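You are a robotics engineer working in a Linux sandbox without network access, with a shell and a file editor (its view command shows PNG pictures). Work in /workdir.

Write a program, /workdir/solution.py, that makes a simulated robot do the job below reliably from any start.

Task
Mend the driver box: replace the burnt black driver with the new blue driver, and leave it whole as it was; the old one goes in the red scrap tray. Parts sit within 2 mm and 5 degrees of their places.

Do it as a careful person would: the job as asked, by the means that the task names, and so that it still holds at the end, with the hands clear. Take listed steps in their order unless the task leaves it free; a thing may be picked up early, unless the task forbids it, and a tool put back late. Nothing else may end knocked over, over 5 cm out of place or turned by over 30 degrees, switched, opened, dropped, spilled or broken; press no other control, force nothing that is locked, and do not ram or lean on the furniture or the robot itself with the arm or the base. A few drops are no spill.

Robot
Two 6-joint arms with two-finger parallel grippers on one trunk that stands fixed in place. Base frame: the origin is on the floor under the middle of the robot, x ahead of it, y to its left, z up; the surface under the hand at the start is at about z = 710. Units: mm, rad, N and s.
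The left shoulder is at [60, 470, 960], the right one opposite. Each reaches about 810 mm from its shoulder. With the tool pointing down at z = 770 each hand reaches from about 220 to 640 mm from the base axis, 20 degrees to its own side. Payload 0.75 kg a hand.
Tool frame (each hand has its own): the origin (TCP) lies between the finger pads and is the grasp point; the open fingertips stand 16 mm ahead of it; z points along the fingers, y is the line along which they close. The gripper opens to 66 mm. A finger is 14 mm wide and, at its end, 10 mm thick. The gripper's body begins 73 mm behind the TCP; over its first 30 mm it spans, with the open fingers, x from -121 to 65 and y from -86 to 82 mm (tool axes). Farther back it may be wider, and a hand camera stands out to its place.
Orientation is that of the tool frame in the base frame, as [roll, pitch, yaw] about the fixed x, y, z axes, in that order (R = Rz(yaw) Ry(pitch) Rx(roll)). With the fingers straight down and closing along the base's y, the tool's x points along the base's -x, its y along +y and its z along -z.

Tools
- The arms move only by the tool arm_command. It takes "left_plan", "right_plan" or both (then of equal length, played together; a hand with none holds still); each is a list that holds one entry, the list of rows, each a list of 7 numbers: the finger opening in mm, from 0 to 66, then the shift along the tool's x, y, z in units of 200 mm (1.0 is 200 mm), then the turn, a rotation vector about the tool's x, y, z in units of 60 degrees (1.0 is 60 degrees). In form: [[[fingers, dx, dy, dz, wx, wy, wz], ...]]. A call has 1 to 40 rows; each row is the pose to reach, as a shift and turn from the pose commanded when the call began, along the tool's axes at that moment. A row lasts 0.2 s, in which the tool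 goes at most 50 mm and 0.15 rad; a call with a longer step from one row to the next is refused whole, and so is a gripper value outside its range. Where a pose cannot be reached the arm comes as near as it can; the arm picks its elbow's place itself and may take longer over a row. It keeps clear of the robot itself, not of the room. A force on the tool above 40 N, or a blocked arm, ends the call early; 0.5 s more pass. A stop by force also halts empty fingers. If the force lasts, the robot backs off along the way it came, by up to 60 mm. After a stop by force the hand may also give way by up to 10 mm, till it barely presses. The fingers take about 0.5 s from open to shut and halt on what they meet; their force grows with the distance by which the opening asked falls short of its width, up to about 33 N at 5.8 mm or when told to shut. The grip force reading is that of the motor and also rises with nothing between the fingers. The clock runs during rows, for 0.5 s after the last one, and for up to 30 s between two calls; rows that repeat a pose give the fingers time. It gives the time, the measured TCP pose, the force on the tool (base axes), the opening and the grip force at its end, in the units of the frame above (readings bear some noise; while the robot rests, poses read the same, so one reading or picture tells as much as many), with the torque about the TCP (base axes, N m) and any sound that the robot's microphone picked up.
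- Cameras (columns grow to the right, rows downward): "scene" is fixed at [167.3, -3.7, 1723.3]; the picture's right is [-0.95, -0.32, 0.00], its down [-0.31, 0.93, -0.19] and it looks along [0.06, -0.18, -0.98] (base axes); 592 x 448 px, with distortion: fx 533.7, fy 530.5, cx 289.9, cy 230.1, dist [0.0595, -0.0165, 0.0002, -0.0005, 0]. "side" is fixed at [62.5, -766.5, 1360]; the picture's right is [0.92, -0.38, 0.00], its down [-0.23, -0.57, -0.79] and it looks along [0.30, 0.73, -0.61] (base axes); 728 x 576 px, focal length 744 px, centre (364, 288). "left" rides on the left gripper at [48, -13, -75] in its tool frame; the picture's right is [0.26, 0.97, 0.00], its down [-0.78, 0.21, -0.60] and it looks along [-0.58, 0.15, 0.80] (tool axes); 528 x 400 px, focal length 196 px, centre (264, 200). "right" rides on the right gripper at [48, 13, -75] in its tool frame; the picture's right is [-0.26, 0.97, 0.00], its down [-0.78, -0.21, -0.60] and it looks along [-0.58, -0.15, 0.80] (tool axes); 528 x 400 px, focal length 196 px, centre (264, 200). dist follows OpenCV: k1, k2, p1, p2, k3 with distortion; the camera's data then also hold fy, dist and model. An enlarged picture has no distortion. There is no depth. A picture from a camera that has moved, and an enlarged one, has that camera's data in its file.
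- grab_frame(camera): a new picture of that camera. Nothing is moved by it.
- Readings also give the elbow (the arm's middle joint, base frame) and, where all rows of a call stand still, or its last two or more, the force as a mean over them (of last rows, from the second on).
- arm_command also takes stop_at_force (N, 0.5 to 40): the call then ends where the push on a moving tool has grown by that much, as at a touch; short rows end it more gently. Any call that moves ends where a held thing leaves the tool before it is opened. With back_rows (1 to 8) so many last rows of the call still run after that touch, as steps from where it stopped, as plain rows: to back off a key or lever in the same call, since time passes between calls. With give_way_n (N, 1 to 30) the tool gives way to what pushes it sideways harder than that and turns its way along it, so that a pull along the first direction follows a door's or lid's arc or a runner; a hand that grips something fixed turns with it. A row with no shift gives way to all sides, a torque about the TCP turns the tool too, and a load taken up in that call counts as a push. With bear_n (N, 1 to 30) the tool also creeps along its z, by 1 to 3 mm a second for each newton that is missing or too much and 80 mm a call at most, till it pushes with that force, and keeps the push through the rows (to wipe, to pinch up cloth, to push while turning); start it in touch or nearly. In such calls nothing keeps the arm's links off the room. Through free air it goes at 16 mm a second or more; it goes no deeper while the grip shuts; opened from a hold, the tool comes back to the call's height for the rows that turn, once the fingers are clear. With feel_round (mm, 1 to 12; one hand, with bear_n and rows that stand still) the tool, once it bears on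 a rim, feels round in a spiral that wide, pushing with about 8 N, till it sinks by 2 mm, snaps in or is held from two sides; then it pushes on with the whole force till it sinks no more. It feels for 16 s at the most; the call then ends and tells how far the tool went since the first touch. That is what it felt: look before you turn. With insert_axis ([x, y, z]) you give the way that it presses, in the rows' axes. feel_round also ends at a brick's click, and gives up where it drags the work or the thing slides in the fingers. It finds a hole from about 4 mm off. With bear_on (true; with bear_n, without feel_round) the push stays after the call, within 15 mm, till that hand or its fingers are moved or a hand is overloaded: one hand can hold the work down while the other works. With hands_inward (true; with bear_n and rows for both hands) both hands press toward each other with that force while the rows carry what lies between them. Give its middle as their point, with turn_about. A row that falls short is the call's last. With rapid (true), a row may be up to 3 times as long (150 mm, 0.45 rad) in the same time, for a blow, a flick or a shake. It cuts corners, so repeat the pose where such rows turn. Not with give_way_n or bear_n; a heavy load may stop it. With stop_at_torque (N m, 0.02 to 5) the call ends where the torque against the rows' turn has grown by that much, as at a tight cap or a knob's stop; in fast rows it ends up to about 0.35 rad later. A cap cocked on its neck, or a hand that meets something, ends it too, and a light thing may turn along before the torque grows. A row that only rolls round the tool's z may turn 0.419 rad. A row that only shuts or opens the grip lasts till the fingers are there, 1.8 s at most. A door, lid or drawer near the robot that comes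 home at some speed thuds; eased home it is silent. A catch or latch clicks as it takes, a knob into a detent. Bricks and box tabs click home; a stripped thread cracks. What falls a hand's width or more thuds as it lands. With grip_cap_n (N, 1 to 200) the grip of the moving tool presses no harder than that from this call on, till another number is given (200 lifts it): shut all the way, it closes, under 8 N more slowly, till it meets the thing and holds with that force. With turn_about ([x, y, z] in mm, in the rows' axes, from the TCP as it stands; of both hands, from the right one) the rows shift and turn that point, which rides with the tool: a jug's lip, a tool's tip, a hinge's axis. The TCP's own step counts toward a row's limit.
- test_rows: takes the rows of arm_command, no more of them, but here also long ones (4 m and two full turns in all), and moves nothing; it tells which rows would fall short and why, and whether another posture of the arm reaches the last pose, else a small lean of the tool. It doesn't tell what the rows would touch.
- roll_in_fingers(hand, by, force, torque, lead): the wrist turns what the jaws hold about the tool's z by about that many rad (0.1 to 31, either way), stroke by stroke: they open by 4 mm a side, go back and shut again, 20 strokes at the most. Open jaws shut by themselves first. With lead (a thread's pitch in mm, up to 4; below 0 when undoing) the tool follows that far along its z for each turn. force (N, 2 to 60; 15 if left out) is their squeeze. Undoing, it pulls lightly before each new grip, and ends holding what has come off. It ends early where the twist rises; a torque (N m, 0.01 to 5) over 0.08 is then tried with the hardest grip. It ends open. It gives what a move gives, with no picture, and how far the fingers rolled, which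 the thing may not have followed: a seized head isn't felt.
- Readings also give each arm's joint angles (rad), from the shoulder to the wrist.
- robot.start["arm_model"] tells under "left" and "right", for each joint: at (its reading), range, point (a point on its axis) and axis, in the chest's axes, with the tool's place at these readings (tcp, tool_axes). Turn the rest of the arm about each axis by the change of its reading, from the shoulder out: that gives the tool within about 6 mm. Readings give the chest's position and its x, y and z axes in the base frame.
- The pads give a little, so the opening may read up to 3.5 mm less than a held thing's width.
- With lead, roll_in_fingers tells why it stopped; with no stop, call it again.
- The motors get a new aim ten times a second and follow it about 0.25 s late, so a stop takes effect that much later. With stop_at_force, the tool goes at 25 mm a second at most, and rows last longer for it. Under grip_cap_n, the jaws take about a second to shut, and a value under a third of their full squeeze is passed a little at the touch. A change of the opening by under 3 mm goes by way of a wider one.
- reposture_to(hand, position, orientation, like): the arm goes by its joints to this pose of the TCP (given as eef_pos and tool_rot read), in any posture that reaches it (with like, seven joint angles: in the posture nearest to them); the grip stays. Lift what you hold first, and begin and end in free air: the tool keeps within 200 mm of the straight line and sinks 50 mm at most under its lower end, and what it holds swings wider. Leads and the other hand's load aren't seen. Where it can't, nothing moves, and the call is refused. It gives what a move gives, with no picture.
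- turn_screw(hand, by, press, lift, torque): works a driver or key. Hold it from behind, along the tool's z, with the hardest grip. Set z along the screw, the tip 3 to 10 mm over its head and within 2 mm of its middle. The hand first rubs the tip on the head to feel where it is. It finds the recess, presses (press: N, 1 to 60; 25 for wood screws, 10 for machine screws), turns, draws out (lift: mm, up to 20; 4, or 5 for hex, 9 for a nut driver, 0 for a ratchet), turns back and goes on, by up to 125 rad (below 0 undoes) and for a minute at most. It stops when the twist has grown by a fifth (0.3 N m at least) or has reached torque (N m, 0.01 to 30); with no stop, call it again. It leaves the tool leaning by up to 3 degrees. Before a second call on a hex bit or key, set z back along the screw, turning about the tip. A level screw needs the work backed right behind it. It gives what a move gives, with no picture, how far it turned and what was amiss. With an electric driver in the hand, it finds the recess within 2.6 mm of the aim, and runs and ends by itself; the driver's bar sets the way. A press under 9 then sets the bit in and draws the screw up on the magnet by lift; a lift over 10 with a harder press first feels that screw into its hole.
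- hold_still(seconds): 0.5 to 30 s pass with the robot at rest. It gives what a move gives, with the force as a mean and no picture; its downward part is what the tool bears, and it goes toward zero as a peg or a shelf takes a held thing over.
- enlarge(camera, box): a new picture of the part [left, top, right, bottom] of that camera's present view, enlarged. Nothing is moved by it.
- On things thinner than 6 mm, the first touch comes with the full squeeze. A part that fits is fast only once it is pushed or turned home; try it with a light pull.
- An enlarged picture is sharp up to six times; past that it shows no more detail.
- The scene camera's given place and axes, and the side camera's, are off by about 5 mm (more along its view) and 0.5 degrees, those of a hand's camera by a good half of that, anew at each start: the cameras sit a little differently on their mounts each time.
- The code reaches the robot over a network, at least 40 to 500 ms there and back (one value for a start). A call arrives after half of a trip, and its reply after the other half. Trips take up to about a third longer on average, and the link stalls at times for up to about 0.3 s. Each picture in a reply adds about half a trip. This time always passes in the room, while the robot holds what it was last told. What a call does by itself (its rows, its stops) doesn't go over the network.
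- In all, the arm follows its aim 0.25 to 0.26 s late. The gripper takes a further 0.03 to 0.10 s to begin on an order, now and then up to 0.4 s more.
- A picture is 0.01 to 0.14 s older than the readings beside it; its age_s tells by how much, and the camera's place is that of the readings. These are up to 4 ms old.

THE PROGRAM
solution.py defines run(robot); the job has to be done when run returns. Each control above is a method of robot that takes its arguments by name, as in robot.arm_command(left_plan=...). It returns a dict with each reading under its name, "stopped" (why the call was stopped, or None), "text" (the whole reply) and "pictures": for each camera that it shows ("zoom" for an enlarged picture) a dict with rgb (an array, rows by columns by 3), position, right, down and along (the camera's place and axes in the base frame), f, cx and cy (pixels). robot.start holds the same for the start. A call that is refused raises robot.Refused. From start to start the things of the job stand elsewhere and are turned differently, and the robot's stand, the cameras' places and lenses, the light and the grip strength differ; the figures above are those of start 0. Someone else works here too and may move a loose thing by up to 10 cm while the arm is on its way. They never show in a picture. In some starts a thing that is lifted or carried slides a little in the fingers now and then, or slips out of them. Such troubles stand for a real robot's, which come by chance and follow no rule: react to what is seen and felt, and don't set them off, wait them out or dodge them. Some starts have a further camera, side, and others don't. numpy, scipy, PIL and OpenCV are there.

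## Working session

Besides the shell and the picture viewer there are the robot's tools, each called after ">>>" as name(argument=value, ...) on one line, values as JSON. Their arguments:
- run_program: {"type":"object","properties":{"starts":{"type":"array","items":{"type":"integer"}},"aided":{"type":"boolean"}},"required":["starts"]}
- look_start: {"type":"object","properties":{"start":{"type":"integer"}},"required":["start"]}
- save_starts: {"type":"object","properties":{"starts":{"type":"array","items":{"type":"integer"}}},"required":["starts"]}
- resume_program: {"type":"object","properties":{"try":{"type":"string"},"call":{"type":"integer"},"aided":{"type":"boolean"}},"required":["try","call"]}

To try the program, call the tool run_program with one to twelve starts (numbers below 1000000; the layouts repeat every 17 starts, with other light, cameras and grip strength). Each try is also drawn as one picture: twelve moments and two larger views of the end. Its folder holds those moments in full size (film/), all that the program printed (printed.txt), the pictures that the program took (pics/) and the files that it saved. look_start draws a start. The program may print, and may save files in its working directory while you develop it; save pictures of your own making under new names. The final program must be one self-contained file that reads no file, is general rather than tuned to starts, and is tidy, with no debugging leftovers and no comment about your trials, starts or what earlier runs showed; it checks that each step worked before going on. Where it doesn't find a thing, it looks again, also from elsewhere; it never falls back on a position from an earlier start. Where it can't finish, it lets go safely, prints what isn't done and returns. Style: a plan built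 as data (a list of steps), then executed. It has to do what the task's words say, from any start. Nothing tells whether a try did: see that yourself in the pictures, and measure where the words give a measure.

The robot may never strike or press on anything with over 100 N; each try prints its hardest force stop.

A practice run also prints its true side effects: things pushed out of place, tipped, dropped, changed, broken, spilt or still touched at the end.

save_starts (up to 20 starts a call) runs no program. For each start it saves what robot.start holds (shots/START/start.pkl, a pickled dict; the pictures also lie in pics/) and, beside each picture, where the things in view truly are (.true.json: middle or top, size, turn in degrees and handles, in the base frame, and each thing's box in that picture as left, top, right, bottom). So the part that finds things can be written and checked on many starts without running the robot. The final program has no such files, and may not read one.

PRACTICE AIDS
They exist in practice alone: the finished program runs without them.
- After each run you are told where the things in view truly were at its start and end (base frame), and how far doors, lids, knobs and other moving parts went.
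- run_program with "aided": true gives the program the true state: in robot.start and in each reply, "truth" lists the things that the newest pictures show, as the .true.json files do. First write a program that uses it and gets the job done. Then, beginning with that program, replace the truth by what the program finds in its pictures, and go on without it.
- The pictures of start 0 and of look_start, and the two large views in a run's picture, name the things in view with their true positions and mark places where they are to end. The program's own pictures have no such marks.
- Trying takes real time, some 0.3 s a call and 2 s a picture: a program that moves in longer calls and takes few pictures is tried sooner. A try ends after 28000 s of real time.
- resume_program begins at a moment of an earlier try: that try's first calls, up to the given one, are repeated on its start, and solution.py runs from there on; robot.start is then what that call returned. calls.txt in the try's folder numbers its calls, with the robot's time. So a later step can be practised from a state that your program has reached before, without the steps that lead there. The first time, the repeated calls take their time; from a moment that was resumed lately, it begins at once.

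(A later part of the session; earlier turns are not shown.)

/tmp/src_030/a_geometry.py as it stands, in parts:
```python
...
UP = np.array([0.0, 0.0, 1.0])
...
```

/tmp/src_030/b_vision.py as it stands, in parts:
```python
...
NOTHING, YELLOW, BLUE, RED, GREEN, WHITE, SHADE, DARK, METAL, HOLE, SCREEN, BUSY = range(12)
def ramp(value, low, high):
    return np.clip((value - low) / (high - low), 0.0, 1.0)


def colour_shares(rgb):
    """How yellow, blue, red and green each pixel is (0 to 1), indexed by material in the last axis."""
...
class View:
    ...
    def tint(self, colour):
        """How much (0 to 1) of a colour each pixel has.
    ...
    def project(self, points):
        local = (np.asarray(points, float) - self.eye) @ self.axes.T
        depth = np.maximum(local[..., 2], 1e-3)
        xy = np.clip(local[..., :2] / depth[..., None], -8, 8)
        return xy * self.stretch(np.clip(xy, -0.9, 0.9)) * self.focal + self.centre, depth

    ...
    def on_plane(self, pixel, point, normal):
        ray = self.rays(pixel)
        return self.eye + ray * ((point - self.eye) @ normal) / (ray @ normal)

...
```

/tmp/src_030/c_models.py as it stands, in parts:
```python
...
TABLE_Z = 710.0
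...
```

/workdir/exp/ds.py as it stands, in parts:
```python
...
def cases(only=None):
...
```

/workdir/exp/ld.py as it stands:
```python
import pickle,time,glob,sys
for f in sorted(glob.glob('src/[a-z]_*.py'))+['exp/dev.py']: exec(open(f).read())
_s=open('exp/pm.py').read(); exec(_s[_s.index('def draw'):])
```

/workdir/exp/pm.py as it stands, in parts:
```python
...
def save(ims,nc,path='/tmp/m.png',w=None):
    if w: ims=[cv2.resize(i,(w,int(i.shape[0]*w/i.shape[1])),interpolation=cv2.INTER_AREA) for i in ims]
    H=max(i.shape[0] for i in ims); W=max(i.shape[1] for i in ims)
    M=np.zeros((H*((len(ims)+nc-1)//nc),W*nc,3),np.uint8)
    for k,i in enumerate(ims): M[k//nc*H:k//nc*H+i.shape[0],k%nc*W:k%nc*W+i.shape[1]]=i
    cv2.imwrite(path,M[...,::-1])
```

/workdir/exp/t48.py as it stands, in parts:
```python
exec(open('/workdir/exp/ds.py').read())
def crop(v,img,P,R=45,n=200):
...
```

```bash
cd /workdir && cat > exp/t49.py <<'E'
exec(open('/workdir/exp/ds.py').read())
def crop(v,img,P,R=45,n=200):
    u,d=v.project(np.array(P,float)); s=R*v.focal[0]/d; h=n/2
    return cv2.warpAffine(img,np.array([[h/s,0,h-u[0]*h/s],[0,h/s,h-u[1]*h/s]]),(n,n),flags=cv2.INTER_LINEAR)
ims=[]
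for run,b,recs,truth in cases(sys.argv[1].split(',')):
    k=sys.argv[2]
    if k not in truth: continue
    t=truth[k]
    R=[r for r in recs if r['kind']=='wide' and r['cam']=='scene']+[r for r in recs if r['kind']=='zoom' and r['part']==k and r['cam']!='side']
    R=(R+R[-1:]*2)[:4]
    for r in R:
        v=r['view']
        ims.append(crop(v,(255*(v.rgb/255)**.65).astype(np.uint8),t[0],36)); cv2.putText(ims[-1],run+r['cam'],(4,14),0,.5,(255,255,0),1)
save(ims,8)
E
python exp/t49.py 170,171,172,173,174,175,177,178,180,182,184 burnt
```

```text
(no output)
```

View /tmp/m.png

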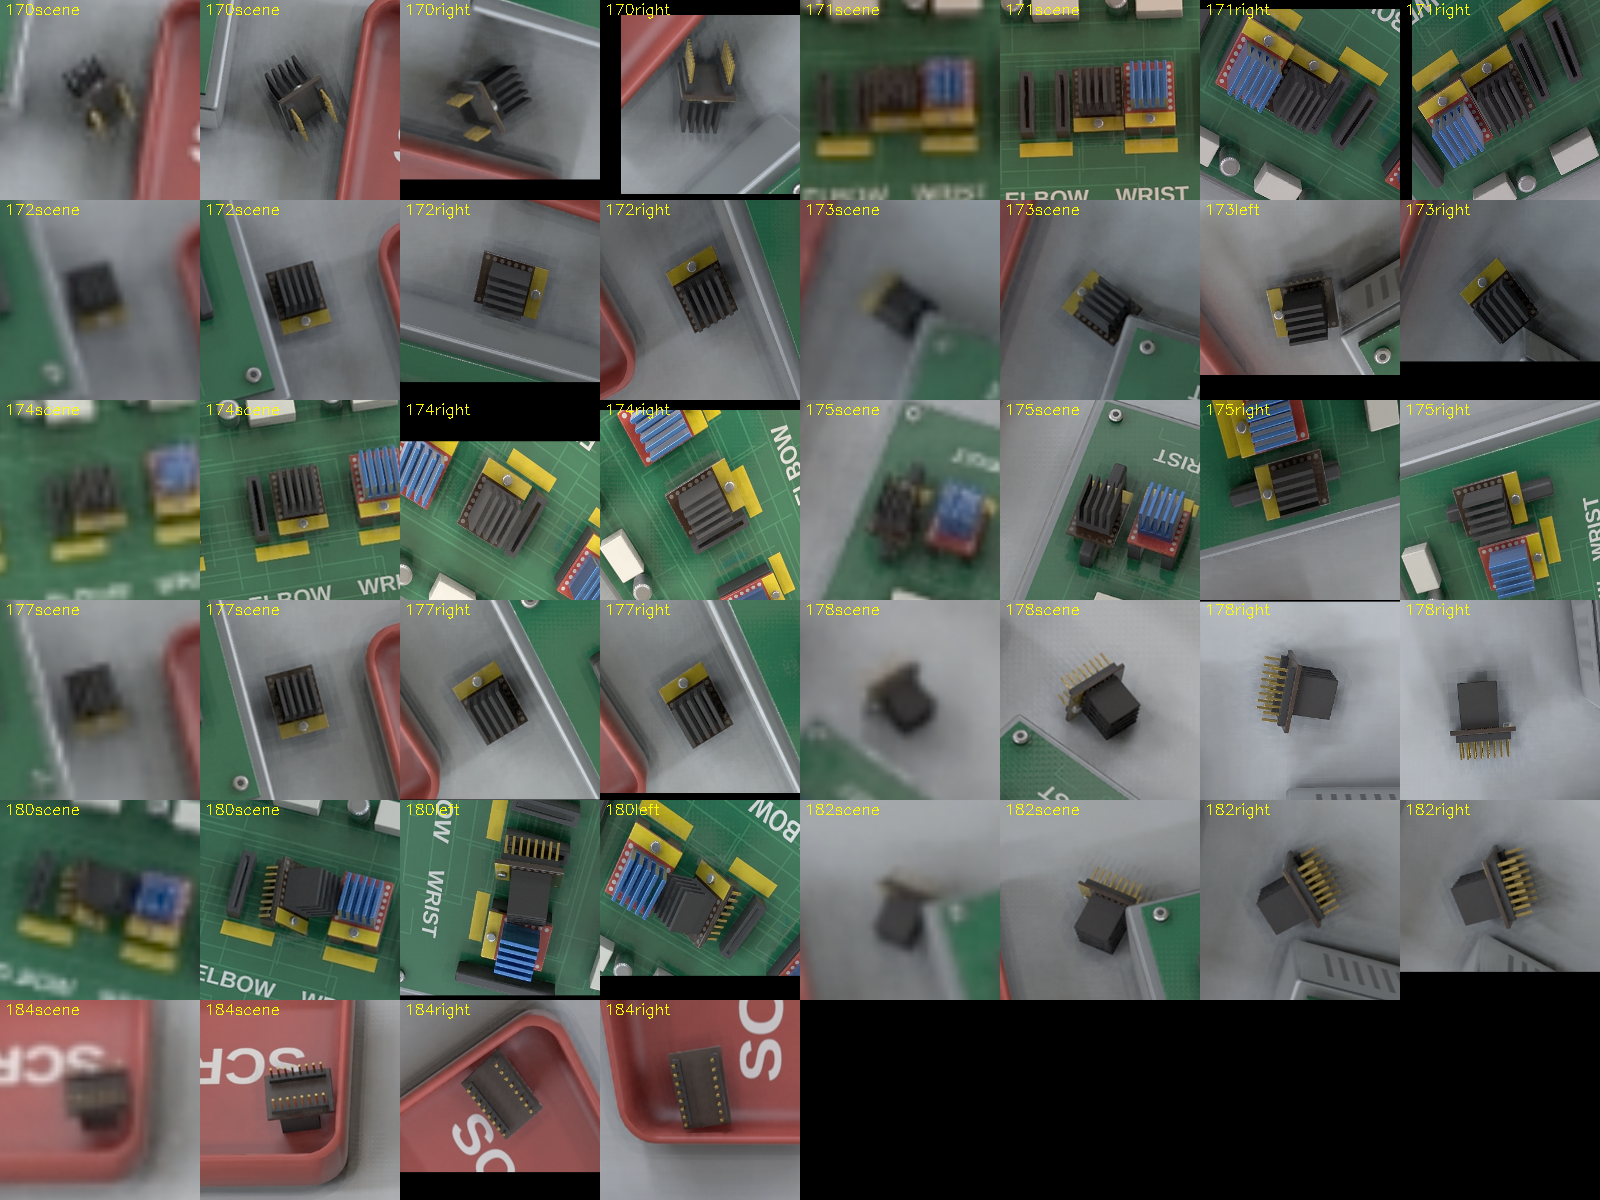

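```bash
cd /workdir && grep -n "DARK\|\.tint(" src/*.py | grep -v c_models; cat > exp/t50.py <<'E'
exec(open('/workdir/exp/ds.py').read())
def crop(v,img,P,R=45,n=200):
    u,d=v.project(np.array(P,float)); s=R*v.focal[0]/d; h=n/2
    return cv2.warpAffine(img,np.array([[h/s,0,h-u[0]*h/s],[0,h/s,h-u[1]*h/s]]),(n,n),flags=cv2.INTER_LINEAR)
def dark(v):
    light = cv2.GaussianBlur(v.rgb.max(-1), (0, 0), 0.7) + 4.0
    depth = v.project(v.on_plane(v.size/2, TABLE_Z*UP, UP))[1]
    k = min(1, 0.5*depth/v.focal[0])
    small = cv2.resize(light, None, fx=k, fy=k, interpolation=cv2.INTER_AREA)
    around = cv2.resize(cv2.medianBlur(np.uint8(np.minimum(small,255)), 31), light.shape[::-1]).astype(np.float32)
    return light/around
ims=[]
for run,b,recs,truth in cases(sys.argv[1].split(',')):
    k=sys.argv[2]
    if k not in truth: continue
    t=truth[k]
    R=[r for r in recs if r['kind']=='wide' and r['cam']=='scene']+[r for r in recs if r['kind']=='zoom' and r['part']==k and r['cam']!='side']
    R=(R+R[-1:]*2)[:4]
    for r in R:
        v=r['view']; q=dark(v); s=1-colour_shares(v.rgb).max(-1)
        a=ramp(q,.85,.6)*s; c=v.tint(YELLOW)
        ims.append(crop(v,(np.dstack([np.maximum(a,c),np.maximum(a,c),a*(1-c)])*255).astype(np.uint8),t[0],36)); cv2.putText(ims[-1],run+r['cam'],(4,14),0,.5,(255,0,0),1)
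save(ims,8)
E
python exp/t50.py 170,171,172,173,174,175,177,178,180,182,184 burnt
```

```text
src/b_vision.py:3:NOTHING, YELLOW, BLUE, RED, GREEN, WHITE, SHADE, DARK, METAL, HOLE, SCREEN, BUSY = range(12)
src/b_vision.py:52:        DARK stands for grey that is darker than its surroundings, BUSY for whatever is neither plain nor the
src/b_vision.py:63:        if colour != DARK:
src/b_vision.py:354:    layers = np.dstack([view.tint(wanted.colour) * free, free])
src/b_vision.py:380:    tint = view.tint(colour) * view.unhidden(hidden_by, z + 2, [colour])
src/b_vision.py:404:        layers = np.dstack([view.tint(colour) for colour in colours] + [free])
src/f_bench.py:90:        self.burnt = Part("burnt driver", BURNT_DRIVER, (DARK, YELLOW), *driver)
```

View /tmp/m.png

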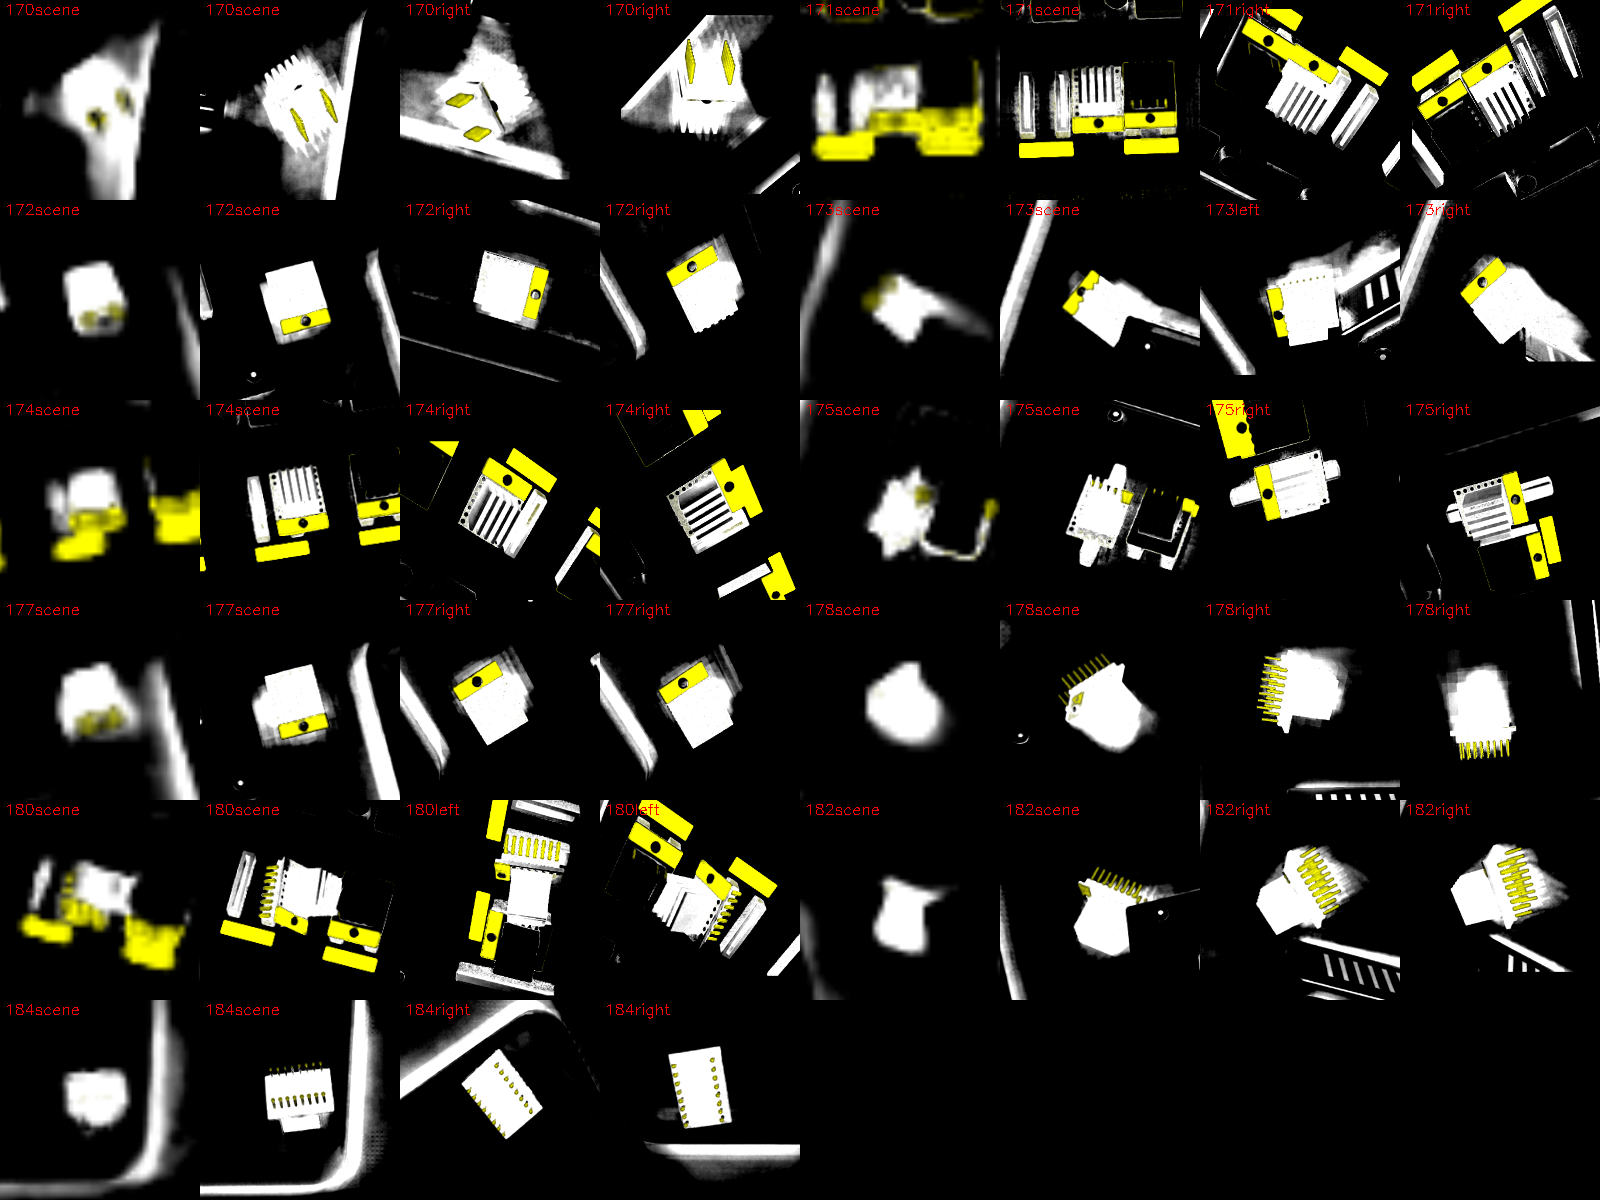

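```bash
cd /workdir && python - <<'E'
s=open('exp/t50.py').read()
s=s.replace("(0, 0), 0.7) + 4.0\n","(0, 0), 0.7) + 4.0\n    light = light*(1+0.6*colour_shares(v.rgb)[...,GREEN])\n").replace("ramp(q,.85,.6)","ramp(q,.68,.48)")
open('exp/t50.py','w').write(s)
E
python exp/t50.py 170,171,172,173,174,175,177,178,180,182,184 burnt
```

```text
(no output)
```

View /tmp/m.png

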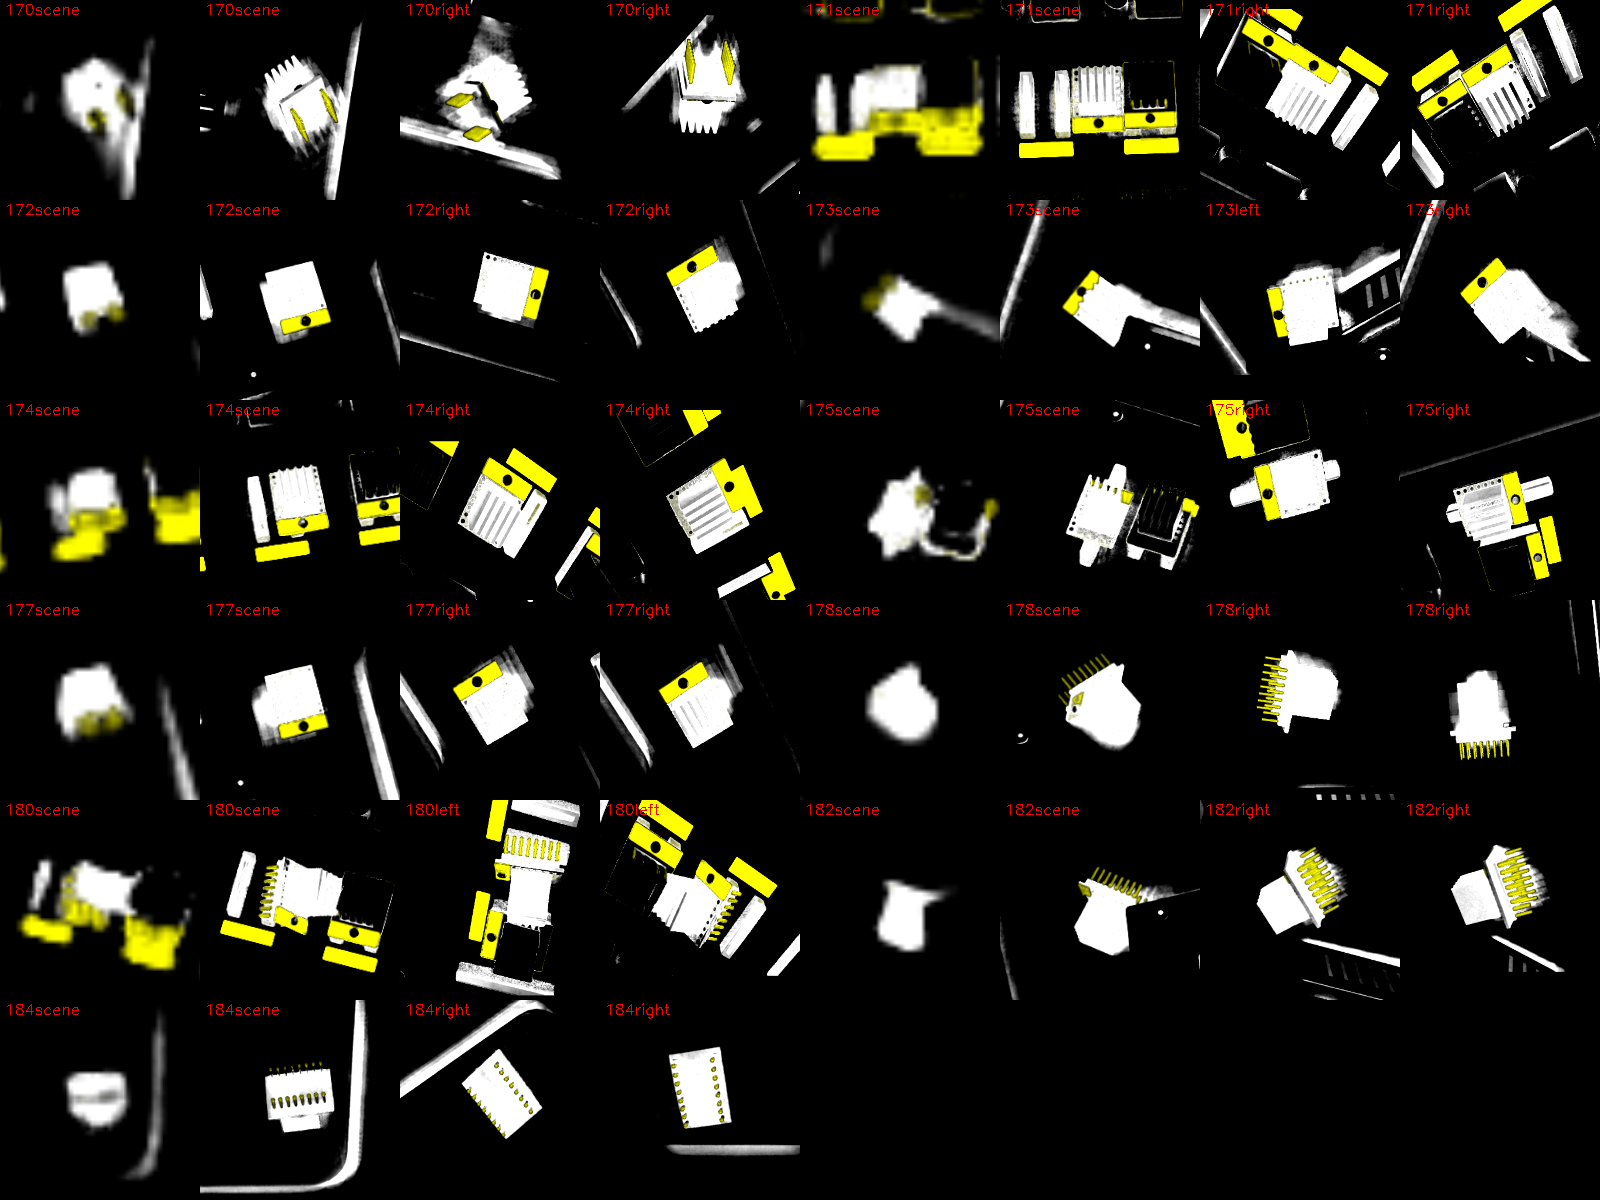

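```bash
cd /workdir && cat src/a_geometry.py exp/ed.py exp/cmp.py; sed -n 1,212p src/e_hand.py
```

```text
from collections import namedtuple
from copy import copy
from functools import lru_cache
from itertools import product

import cv2
import numpy as np
from scipy.spatial import ConvexHull
from scipy.spatial.transform import Rotation

# ---------------------------------------------------------------- poses (4 x 4 matrices, mm)

UP = np.array([0.0, 0.0, 1.0])


def turn(vector):
    return Rotation.from_rotvec(vector).as_matrix()


def turn_vector(matrix):
    return Rotation.from_matrix(matrix[:3, :3]).as_rotvec()


def pose(position=(0, 0, 0), rotation=None):
    T = np.eye(4)
    T[:3, 3] = position
    if rotation is not None:
        T[:3, :3] = rotation
    return T


def flat_pose(x, y, z, yaw=0.0):
    return pose((x, y, z), turn((0, 0, yaw)))


def inverse(T):
    return pose(-T[:3, :3].T @ T[:3, 3], T[:3, :3].T)


def apply(T, points):
    return np.asarray(points, float) @ T[:3, :3].T + T[:3, 3]


def shifted(T, shift):
    return pose(shift) @ T


def raised(T, height):
    return shifted(T, (0, 0, height))


def nudged(T, twist, about=None):
    """T shifted by twist[:3] and turned by twist[3:] (base axes) about a point, by default its origin."""
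    about = T[:3, 3] if about is None else about
    R = turn(twist[3:])
    return pose(about + twist[:3] - R @ about, R) @ T


def twist_between(A, B, point=(0, 0, 0)):
    """The shift of a point of A's frame, and the turn, that take A to B (base axes)."""
    return np.r_[apply(B, point) - apply(A, point), turn_vector(B[:3, :3] @ A[:3, :3].T)]


def between(A, B, reach, angle):
    """Evenly spaced poses after A up to B, no farther apart than reach (mm) and angle (rad)."""
    twist = twist_between(A, B)
    count = max(1, int(np.ceil(max(length(twist[:3]) / reach, length(twist[3:]) / angle))))
    return [nudged(A, twist * (k + 1) / count) for k in range(count)]


def apart(poses, T):
    """Roughly how far things of a hand's size at some poses are from one at another."""
    return (np.abs(poses - T)[:, :3] @ (60, 60, 60, 1)).max(1)


def yaw_of(T):
    return np.arctan2(T[1, 0], T[0, 0])


def on_level(T, z):
    return flat_pose(*T[:2, 3], z, yaw_of(T))


def length(vector):
    return float(np.linalg.norm(vector))


def sub(p,a,b,new):
    s=open(p).read(); i=s.index(a); j=s.index(b,i) if b else len(s); open(p,'w').write(s[:i]+new+s[j:])
def rep(p,a,b):
    s=open(p).read(); assert a in s,a; open(p,'w').write(s.replace(a,b))
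import sys,re
exec(open('exp/rp.py').read())
def print(*a,**k): TRACE.append(' '.join(map(str,a)))
d=sys.argv[1]; replay(d)
old=open(d+'/trace.txt').read().splitlines()
def pick(T):
    o={}
    for l in T:
        m=re.match(r'\s*(\d+)\s+\S+ (box fit|hood fit|seated fit|fingers \w+|loose \w+|driver fits)(.*)',l)
        if m: o.setdefault((int(m.group(1)),m.group(2)),[]).append(m.group(3))
    return o
A,B=pick(old),pick(TRACE); builtins.print(d,TRACE[-2:]); sh=[]
for k in A:
    if k in B:
        a,b=A[k][-1],B[k][-1]; x,y=([float(v) for v in re.findall(r'-?\d+\.?\d*',s)] for s in (a,b))
        if 'fit' in k[1] and 'driver' not in k[1]:
            sh.append((x[0],y[0],x[1],y[1]))
            if abs(x[0]-y[0])>.08 or np.abs(np.subtract(x[2:8],y[2:8])).max()>1: builtins.print(k,a,'->',b)
        elif 'driver' not in k[1] and (len(x)!=len(y) or np.abs(np.subtract(x,y)).max()>(1.5 if 'loose' in k[1] else .3)): builtins.print(k,a[:50],'->',b[:50])
builtins.print(np.mean(sh,0))
# ---------------------------------------------------------------- one arm with its gripper and camera

OPEN, SHUT = 66.0, 0.0
PARKING_Z = TABLE_Z + 310.0


class Trouble(Exception):
    """Something did not go as meant."""


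def backed(T, distance):
    """The fingers' pose moved as nearly upward as it can be without moving along their closing line."""
    up = UP - T[2, 1] * T[:3, 1]
    return shifted(T, distance * up / length(up))


class Hand:
    """Moves the fingers to poses in the room as the hand's own camera sees it.

    The joints are soft and stick, so each rests somewhere in a band about its aim. The middles and widths of the
    bands are learnt from the readings, and the aim runs ahead of each joint by what that joint lags.
    misgivings are poses at which something has failed, and which are therefore chosen less readily.
    """

    USUAL_FINGERS = pose((3.7, 0.0, -1.5))
    HALF_BANDS = np.array([3.0, 20.0, 5.0, 3.5, 5.5, 3.5]) * 1e-3
    STIFFNESS = np.array([100.0, 150.0, 170.0, 80.0, 80.0, 15.0]) * 1e3

    def __init__(self, robot, side):
        self.robot, self.side = robot, side
        self.chain = Chain(robot.start, side)
        self.take_readings(robot.start)
        self.camera = View(robot.start["pictures"][side]).carried(inverse(self.reading))
        self.aim = self.reading.copy()
        self.opening = min(OPEN, self.width)
        self.fingers, self.finger_views = self.USUAL_FINGERS, []
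        self.bias = np.zeros(6)
        self.play = np.stack([np.zeros(6), self.HALF_BANDS], 1)
        self.doubt = np.array([np.diag([0.02, 0.2 * half]) ** 2 for half in self.HALF_BANDS])
        self.heard = ""
        self.misgivings = []

    def take_readings(self, reply):
        own = {key[len(self.side) + 1:]: value for key, value in reply.items() if key.startswith(self.side + "_")}
        self.reading = pose(own["eef_pos"], Rotation.from_euler("xyz", own["tool_rot"]).as_matrix())
        self.width, self.upthrust = own["grip_width"], own["ft_force"][2]

    @property
    def joints(self):
        return self.chain.joints(self.reading)

    @property
    def latched(self):
        """Whether, of the sounds of a catch, that of its taking was heard last."""
        return self.heard.rfind("snap") > self.heard.rfind("pop")

    @property
    def pose(self):
        """Where the fingers are in the room: the reading, put right by what the camera has shown."""
        return self.as_seen(self.reading)

    def holds(self, grasp):
        return self.width > grasp.width - 5

    def as_seen(self, reading):
        return nudged(reading @ self.fingers, self.bias)

    def as_read(self, T):
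        """What the arm reads with the fingers at a pose, or at each of an array of poses."""
        T = np.array(T)
        T[..., :3, :3] = turn(-self.bias[3:]) @ T[..., :3, :3]
        T[..., :3, 3] -= self.bias[:3]
        return T @ inverse(self.fingers)

    def correct(self, change):
        """Take in that the fingers, and all that their camera has just shown, really lie off by a change."""
        self.bias = twist_between(self.reading @ self.fingers, change @ self.pose)

    def picture(self, points=None):
        """A view in the tool's frame; with points, an enlarged one of the part that holds them. The arm creeps on
        a little after a move, so the camera's place also renews the reading."""
        if points is None:
            view = View(self.robot.grab_frame(camera=self.side)["pictures"][self.side])
        else:
            view = View(enlarged(self.robot, self.side, self.camera.carried(self.pose @ inverse(self.fingers)), points))
        self.reading = view.frame @ inverse(self.camera.frame)
        return view.carried(inverse(self.reading))

    def look(self, points=None):
        view = self.picture(points).carried(self.pose @ inverse(self.fingers))
        view.screens = [(finger_screen(self.width), self.pose)]
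        return view

    def find_fingers(self):
        """The camera sits a little differently each time; pictures of the open fingers before several
        backgrounds tell how. Each call adds one."""
        shape, usual = finger_shape(OPEN), self.USUAL_FINGERS
        outline = apply(self.pose @ inverse(self.fingers) @ usual, list(product((-18, 14), (-48, 48), (-12, 26))))
        self.finger_views.append(self.picture(outline))
        shifts = np.array(list(product(np.arange(-10.0, 11.0), repeat=3)))
        contrast = sum(edge_contrast(shape, usual, view, shifts, 1.0) for view in self.finger_views)
        fits = []
        for _ in range(6):
            shift = shifts[contrast.argmax()]
            contrast[np.abs(shifts - shift).max(1) < 2.5] = -np.inf
            fits.append(fit_shape(shape, shifted(usual, shift), self.finger_views, (1.5, 1, 0.6, 0.6),
                                  [3] * 3 + [0.003] * 3))
        fit = max(fits, key=lambda fit: fit.share)
        if fit.share > 0.6:
            self.fingers = fit.pose

    def command(self, control, **arguments):
        try:
            reply = control(**arguments)
        except self.robot.Refused as refusal:
            raise Trouble(f"the {self.side} arm refuses: {refusal}") from None
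        self.take_readings(reply)
        self.heard += str(reply.get("heard", ""))
        return reply

    def send(self, aims, opening):
        """Command a string of aims, cut into such rows and calls as the robot takes."""
        rows = [T for A, B in zip([self.aim] + aims, aims) for T in between(A, B, 48.0, 0.145)]
        self.opening = float(opening)
        for first in range(0, len(rows), 40):
            batch = rows[first:first + 40]
            steps = [inverse(self.aim) @ aim for aim in batch]
            plan = [[self.opening, *(s[:3, 3] / 200).tolist(), *(turn_vector(s) / np.radians(60)).tolist()]
                    for s in steps]
            reply = self.command(self.robot.arm_command, **{self.side + "_plan": [plan]})
            self.aim = batch[-1]
            stopped = reply["stopped"] or "out of reach" in reply["text"] and "cannot reach that far"
            if stopped:
                self.aim = self.reading
                angles = Rotation.from_matrix(self.aim[:3, :3]).as_euler("xyz")
                self.command(self.robot.reposture_to, hand=self.side, position=self.aim[:3, 3].tolist(),
                             orientation=angles.tolist())
                raise Trouble(f"the {self.side} arm stopped: {stopped}")

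    def aim_for(self, reading, heading, force=0.0):
        """The aim that brings the joints, each moving one way (heading), to a reading against a downward force."""
        J = self.chain.forward(self.chain.joints(reading))[1]
        return nudged(reading, J @ (heading * self.play[:, 1] - self.play[:, 0] + J[2] * force / self.STIFFNESS))

    def move(self, *poses, opening=None, pace=40.0, touching=False):
        """Go through poses in straight lines, by pace (mm) a row. The joints' lags are learnt where the fingers
        end free and near the table; high above it the joints bear another load."""
        last, setout, upthrust = self.reading, self.joints, self.upthrust
        heading, extreme, aims = np.zeros(6), setout, []
        for goal in map(self.as_read, poses):
            for T in between(last, goal, pace, min(0.13, pace / 150)):
                joints = self.chain.joints(T)
                turned = np.abs(joints - extreme) > 1e-3
                heading = np.where(turned, np.sign(joints - extreme), heading)
                extreme = np.where(turned, joints, extreme)
                aims.append(self.aim_for(T, heading))
            last = goal
        self.send(aims + aims[-1:] * (1 if pace < 15 else 3), self.opening if opening is None else opening)
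        if not touching and self.upthrust < max(upthrust, 3) + 4 and self.reading[2, 3] < PARKING_Z - 35:
            self.learn_play(heading, length(self.joints - setout))

    def push(self, goal, force):
        """Slowly build up a force (N, upward) on what holds the fingers at or short of a pose."""
        reading = self.as_read(goal)
        rates = self.chain.joints(raised(reading, np.sign(force))) - self.chain.joints(reading)
        aims = between(self.aim, self.aim_for(reading, np.clip(rates / 3e-4, -1, 1), force), 2.5, 0.02)
        self.send(aims + aims[-1:], self.opening)

    def learn_play(self, heading, travel):
        lag = self.joints - self.chain.joints(self.aim)
        for j in range(6):
            self.doubt[j] += np.diag([0.03 * travel + 3e-4, 0.1 * travel * self.HALF_BANDS[j] + 1e-4]) ** 2
            sense = np.array([1.0, -heading[j]])
            noise = 3e-3 + (0 if heading[j] else self.play[j, 1])
            gain = self.doubt[j] @ sense / (sense @ self.doubt[j] @ sense + noise ** 2)
            self.play[j] += gain * (lag[j] - sense @ self.play[j])
            self.doubt[j] -= np.outer(gain, sense @ self.doubt[j])
        self.play[:, 1] = np.clip(self.play[:, 1], 0.6 * self.HALF_BANDS, 1.6 * self.HALF_BANDS)

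    def descend(self, goal):
        """Come down to a pose, again if the sticking joints leave the fingers off it. A light touch at the
        very end does no harm."""
        lead, free = np.zeros(3), max(self.upthrust, 1.5)
        for misses in range(4):
            if misses:
                self.move(backed(goal, 14), pace=8)
            self.move(shifted(goal, lead), pace=5)
            miss, touching = (self.pose - goal)[:3, 3], self.upthrust > free + 5
            if touching and (miss[2] > 4 or length(miss[:2]) > 3):
                self.move(backed(goal, 40), pace=10, touching=True)
                raise Trouble(f"the {self.side} fingers meet something on their way down")
            if length(miss * (1, 1, 0.6 * (not touching))) < 1.5:
                return
            lead = np.clip(lead - 0.7 * miss * (1, 1, not touching), -3, 3)

    def ease(self):
        """Stop pushing: aim each joint at the middle of its band, where it gives way to both sides alike."""
        self.move(self.pose, pace=10, touching=True)

    def grip(self, opening):
        self.send([self.aim] * 4, opening)


def enlarged(robot, camera, view, points):
    """A sharper picture of the part of a camera's view that holds the points."""
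    pixels = np.clip(view.project(points)[0], 0, view.size)
    share = np.clip((np.ptp(pixels, axis=0) / view.size).max(), 1 / 6, 0.95)
    half = np.floor(share * view.size / 2)
    middle = np.round(np.clip((pixels.min(0) + pixels.max(0)) / 2, half, view.size - half))
    return robot.enlarge(camera=camera, box=[int(v) for v in np.r_[middle - half, middle + half]])["pictures"]["zoom"]
```

```bash
cd /workdir && cat exp/spy.py exp/rp.py; cat exp/evds.py; ls /tmp/*.pkl
```

```text
# ---- dev instrumentation
import pickle,time
np.set_printoptions(precision=2,suppress=True,linewidth=200)
LOG=[]; HOOK={}; TRACE=[]
import builtins
def print(*a,**k):
    s=' '.join(map(str,a)); TRACE.append(s)
    if HOOK.get('replay') or not HOOK.get('live') or s[:4] in('trou','not ','call'): builtins.print(*a,**k)
class Spy:
    def __init__(s,r): s.r=r; s.start=r.start; s.Refused=r.Refused; s.n=0; s.t=0; s.inject=None; s.fake=False; s.truth=r.start.get('truth'); LOG.append(('start',(INJECT,STEPS),dict(r.start)))
    def __getattr__(s,k):
        f=getattr(s.r,k)
        def g(**kw):
            s.n+=1
            if k=='arm_command' and s.inject is not None:
                rows=list(kw.values())[0][0]; i=int(s.inject*(len(rows)-4)); print('   INJECT at row',i,'of',len(rows)); s.inject=None
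                for r in rows[i:i+3]: r[0]=66.0
                rows[i+3:]=[[0.0]+rows[i+2][1:]]*3; s.fake=True
            try: o=f(**kw)
            except s.Refused as e: LOG.append((k,kw,str(e))); raise
            if s.fake: o=dict(o,stopped='lost it (injected)'); s.fake=False
            LOG.append((k,kw,dict(o))); s.t=o.get('time_s',s.t)
            if 'truth' in o: s.truth=o['truth']
            h=[l for l in o['text'].splitlines() if l.startswith('heard')]
            if h or o['stopped']: print('   [%d] %s %s'%(s.n,h,o['stopped']))
            return o
        return g
def tw(t): return '[%.1f %.1f %.1f | %.1f %.1f %.1f]'%(*t[:3],*np.degrees(t[3:]))
def ps(T): return 'None' if T is None else '(%.0f %.0f %.0f y%.0f t%.0f)'%(*T[:3,3],np.degrees(yaw_of(T)),np.degrees(np.arccos(np.clip(T[2,2],-1,1))))
def instrument(robot):
    G=globals()
    def say(*a): print('  %3d %5.1f'%(robot.n,robot.t),*a)
    def wrap(name,after,owner=None):
        f=getattr(owner,name) if owner else G[name]
        def g(*a,**k):
            o=f(*a,**k); after(o,*a,**k)
            if name in HOOK: HOOK[name](robot.n,o,*a,**k)
            return o
        setattr(owner,name,g) if owner else G.__setitem__(name,g)
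    def tr(n): return [(t['centre'],t['yaw']+90,t['tilt']) for t in (robot.truth or []) if t['name']==n and 'centre' in t and not(n=='blue driver' and t['centre'][2]>760 and t['centre'][2]<770)]
    wrap('fit_box',lambda o,b,v,T,*a,**k: say('box fit %.2f %d'%(o.share,o.count),tw(twist_between(T,o.pose))))
    wrap('fit_shape',lambda o,sh,T,v,r,*a,**k: r==(3,2,1,.6) and sh is NEW_DRIVER and say('seated fit %.2f %d'%(o.share,o.count),tw(twist_between(T,o.pose))))
    wrap('push',lambda o,h,G,f: say('push',f,'miss',tw(twist_between(G,h.pose)),'w %.1f Fz %.1f'%(h.width,h.upthrust)),Hand)
    wrap('fit_slotted',lambda o,sh,T,v,r,l,*a,**k: sh is HOOD and l[3]<.1 and say('hood fit %.2f %d'%(o.share,o.count),tw(twist_between(T,o.pose))))
    wrap('find_pattern',lambda o,w,*a,**k: say('pattern',[n for n in G if G[n] is w][0],[('%.2f'%s,ps(T)) for s,T in o]))
    wrap('rate_fits',lambda o,*a,**k: say('driver fits',['%.2f+%.2f n%d %s'%(q-f.share,f.share,f.count,ps(f.pose)) for q,f in o]))
    wrap('find_loose',lambda o,b,p,c,r: say('loose',p.name,getattr(c,'side',None) or c.name,o,ps(p.pose),tr({'h':'white slotted hood','b':'burnt black driver','n':'blue driver'}[p.name[0]])))
    wrap('see_hold',lambda o,b,p,v: say('hold',o,tw(twist_between(np.eye(4),p.grasp.pose@p.hold))))
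    wrap('plan_carry',lambda c,b,h,p,*a: say('carry',p.name,c.hand.side,'grasp',ps(c.grasp.pose),'firm',c.grasp.firm,'to',ps(c.place),c.final))
    wrap('offset',lambda o,j,p: say('offset',tw(o)),Job)
    wrap('find_fingers',lambda o,h: say('fingers',h.side,h.fingers[:3,3]),Hand)
    wrap('correct',lambda o,h,c: say('bias',h.side,tw(h.bias)),Hand)
    wrap('move',lambda o,h,*P,**k: say('move',h.side[0],len(P),ps(P[-1]),'miss',tw(twist_between(P[-1],h.pose)),'w %.1f Fz %.1f'%(h.width,h.upthrust)),Hand)
    wrap('see_slots',lambda o,b,h: say('slots',b.slots))
    wrap('bare_table',lambda o,b,v: say('table spots',len(o)))
    wrap('hood_at',lambda o,b,v,T,r,w: say('hood_at',ps(T),['%.2f n%d %s'%(f.share,f.count,ps(f.pose)) for f in o]))
    rng=np.random.default_rng(int(abs(sum(robot.start['left_eef_pos']))*1000)); count={}; go=Job.go
    def go2(j,hand,goal,opening=None):
        p=j.load(hand)
        if p and p.name in INJECT:
            key=(p.name,STEP[0]); count[key]=count.get(key,0)+1
            if count[key]==1 and INJECT[p.name][0]=='edge':
                way=plan_way(j.bench,hand,goal,p,opening); dense=[T for A,B in zip([hand.pose]+way,way) for T in between(A,B,3,.05)]
                inn=[np.all(np.abs(apply(inverse(j.bench.box)@T@p.hold,p.shape.middle)[:2])<np.add((55,100),INJECT[p.name][1])) for T in dense]
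                k=[i for i in range(len(inn)-1) if inn[i]!=inn[i+1]]
                if k:
                    print('   INJECT at edge'); hand.move(*dense[:k[0]:8],dense[k[0]]); hand.send([hand.aim]*3,OPEN); hand.send([hand.aim]*3,SHUT); j.load(hand)
            elif count[key]==1 and not HOOK.get('replay'): robot.inject=rng.uniform(*INJECT[p.name])
        return go(j,hand,goal,opening)
    Job.go=go2
    def mark(f,w):
        def g(j): STEP[0]=w; return f(j)
        return g
    PLAN[:]=[(w,mark(f,w)) for k,(w,f) in enumerate(PLAN) if k in STEPS]
STEP=[None]; INJECT={}; STEPS=range(7)
_run=run
def run(robot):
    HOOK['live']=1; robot=Spy(robot); instrument(robot); t0=time.time()
    try: _run(robot)
    finally:
        print('calls',robot.n,'pics',sum(k in('enlarge','grab_frame') for k,_,_ in LOG),'robot time',robot.t,'real %.0f cpu %.0f'%(time.time()-t0,time.process_time()))
        if not HOOK.get('replay'): pickle.dump(LOG,open('log.pkl','wb')); open('trace.txt','w').write('\n'.join(TRACE)+'\n')
# replay: exec this, set HOOK[...] then replay('runs/x')
import glob,sys
for f in sorted(glob.glob('/workdir/src/[a-z]_*.py'))+['/workdir/exp/spy.py']: exec(open(f).read())
_s=open('/workdir/exp/pm.py').read(); exec(_s[_s.index('def draw'):])
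class End(BaseException): pass
class Replay:
    class Refused(Exception): pass
    def __init__(s,d,stop): s.L=pickle.load(open(d+'/log.pkl','rb')); s.start=s.L[0][2]; s.i=0; s.stop=stop
    def __getattr__(s,k):
        def g(**kw):
            s.i+=1
            if s.i>=min(len(s.L),s.stop+1): raise End('end')
            n,a,o=s.L[s.i]
            if n!=k or a.get('camera')!=kw.get('camera') or set(a)!=set(kw): raise End('diverged at %d: %s vs %s'%(s.i,n,k))
            if isinstance(o,str): raise s.Refused(o)
            return o
        return g
def replay(d,stop=10**6):
    HOOK['replay']=True
    global INJECT,STEPS
    R=Replay(d,stop); INJECT,STEPS=R.L[0][1] or (({'hood':('edge',-8)},(0,1)) if '/019' in d else (INJECT,STEPS))
    try: run(R)
    except End as e: print(e)
import sys
exec(open('exp/ld.py').read())
if len(sys.argv)>1: exec(sys.argv[1])
class H:
    def __init__(s,T): s.pose=T; s.bias=np.ones(6)
    def correct(s,c): s.pose=c@s.pose
B=Bench(); B.hood.plugged=False; rows=[]
for f in sorted(glob.glob('/tmp/ds_*.pkl')):
    key=None; out=[]
    for d in pickle.load(open(f,'rb')):
        p=B.spare; h=H(d['pose']); p.hand=h; p.home=d['home']; B.box=d['box']; B.slots=d['slots']; B.hood.pose,B.burnt.pose,B.scrap_tray,B.spares_tray,B.leaflet=d['others']
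        if np.allclose(d['hold'],inverse(d['grasp'])) or key is None or not np.allclose(key,d['grasp']) and abs(np.trace(d['hold'][:3,:3]@d['grasp'][:3,:3])-3)>.08: p.hold=d['hold']
        key=d['grasp']; p.grasp=Grasp(d['grasp'],12.9,24,0,True)
        v=View(d['pic']); v.screens=[(finger_screen(d['width']),d['pose'])]
        ok=see_hold(B,p,v)
        if d['caller']!='offset' or not d['truth']: continue
        fit=fit_box(B,v,B.box,(8,5,3,2,1,.6),LOOSE,h.pose[:3,3])
        if fit.share<.7: continue
        o=twist_between(p.home,inverse(fit.pose)@B.pose_of(p)); c=apply(inverse(fit.pose)@B.pose_of(p),NEW_DRIVER.middle)
        box=[t['centre'] for t in d['truth'] if t['name']=='stepper driver box']
        ds=[t for t in d['truth'] if t['name']=='blue driver' and box and abs(t['centre'][1]-box[0][1]+19)<12]
        if ds and o[2]<20:
            t=ds[0]; e=np.subtract(t['centre'],box[0])[:2]-c[:2]; tilt=np.degrees(length(o[3:5])); rows.append((*e,tilt-t['tilt'],ok)); out.append('%.0f/%d'%(tilt,t['tilt'])+'!'*(not ok))
    if out and max(abs(r[2]) for r in rows[-len(out):])>1.6: print(f[8:20],*out)
rows=np.array(rows,float); print(len(rows),'rms x y tilt',np.sqrt((rows[:,:3]**2).mean(0)),'max',np.abs(rows[:,:3]).max(0),'ok',rows[:,3].mean())
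/tmp/F.pkl
/tmp/M.pkl
/tmp/P.pkl
/tmp/box102.pkl
/tmp/box104.pkl
/tmp/box105.pkl
/tmp/box106.pkl
/tmp/ds_020_start102.pkl
/tmp/ds_020_start103.pkl
/tmp/ds_020_start104.pkl
/tmp/ds_020_start105.pkl
/tmp/ds_020_start106.pkl
/tmp/ds_020_start108.pkl
/tmp/ds_021_start105.pkl
/tmp/ds_021_start107.pkl
/tmp/ds_021_start108.pkl
/tmp/ds_021_start109.pkl
/tmp/ds_021_start110.pkl
/tmp/ds_021_start111.pkl
/tmp/ds_022_start108.pkl
/tmp/ds_022_start112.pkl
/tmp/ds_022_start113.pkl
/tmp/ds_022_start114.pkl
/tmp/ds_022_start115.pkl
/tmp/ds_022_start116.pkl
/tmp/ds_024_start115.pkl
/tmp/ds_024_start117.pkl
/tmp/ds_024_start118.pkl
/tmp/ds_024_start119.pkl
/tmp/ds_026_start117.pkl
/tmp/ds_026_start119.pkl
/tmp/ds_026_start120.pkl
/tmp/ds_026_start121.pkl
/tmp/ds_026_start123.pkl
/tmp/ds_026_start135.pkl
/tmp/fv.pkl
/tmp/hv_019_start12.pkl
/tmp/hv_019_start3.pkl
/tmp/rec_028_start136.pkl
/tmp/rec_028_start139.pkl
/tmp/rec_028_start141.pkl
/tmp/rec_028_start142.pkl
/tmp/rec_029_start145.pkl
/tmp/rec_029_start146.pkl
/tmp/rec_029_start147.pkl
/tmp/rec_029_start148.pkl
/tmp/rec_029_start149.pkl
/tmp/rec_029_start151.pkl
/tmp/rows.pkl
/tmp/v1.pkl
/tmp/x.pkl
```

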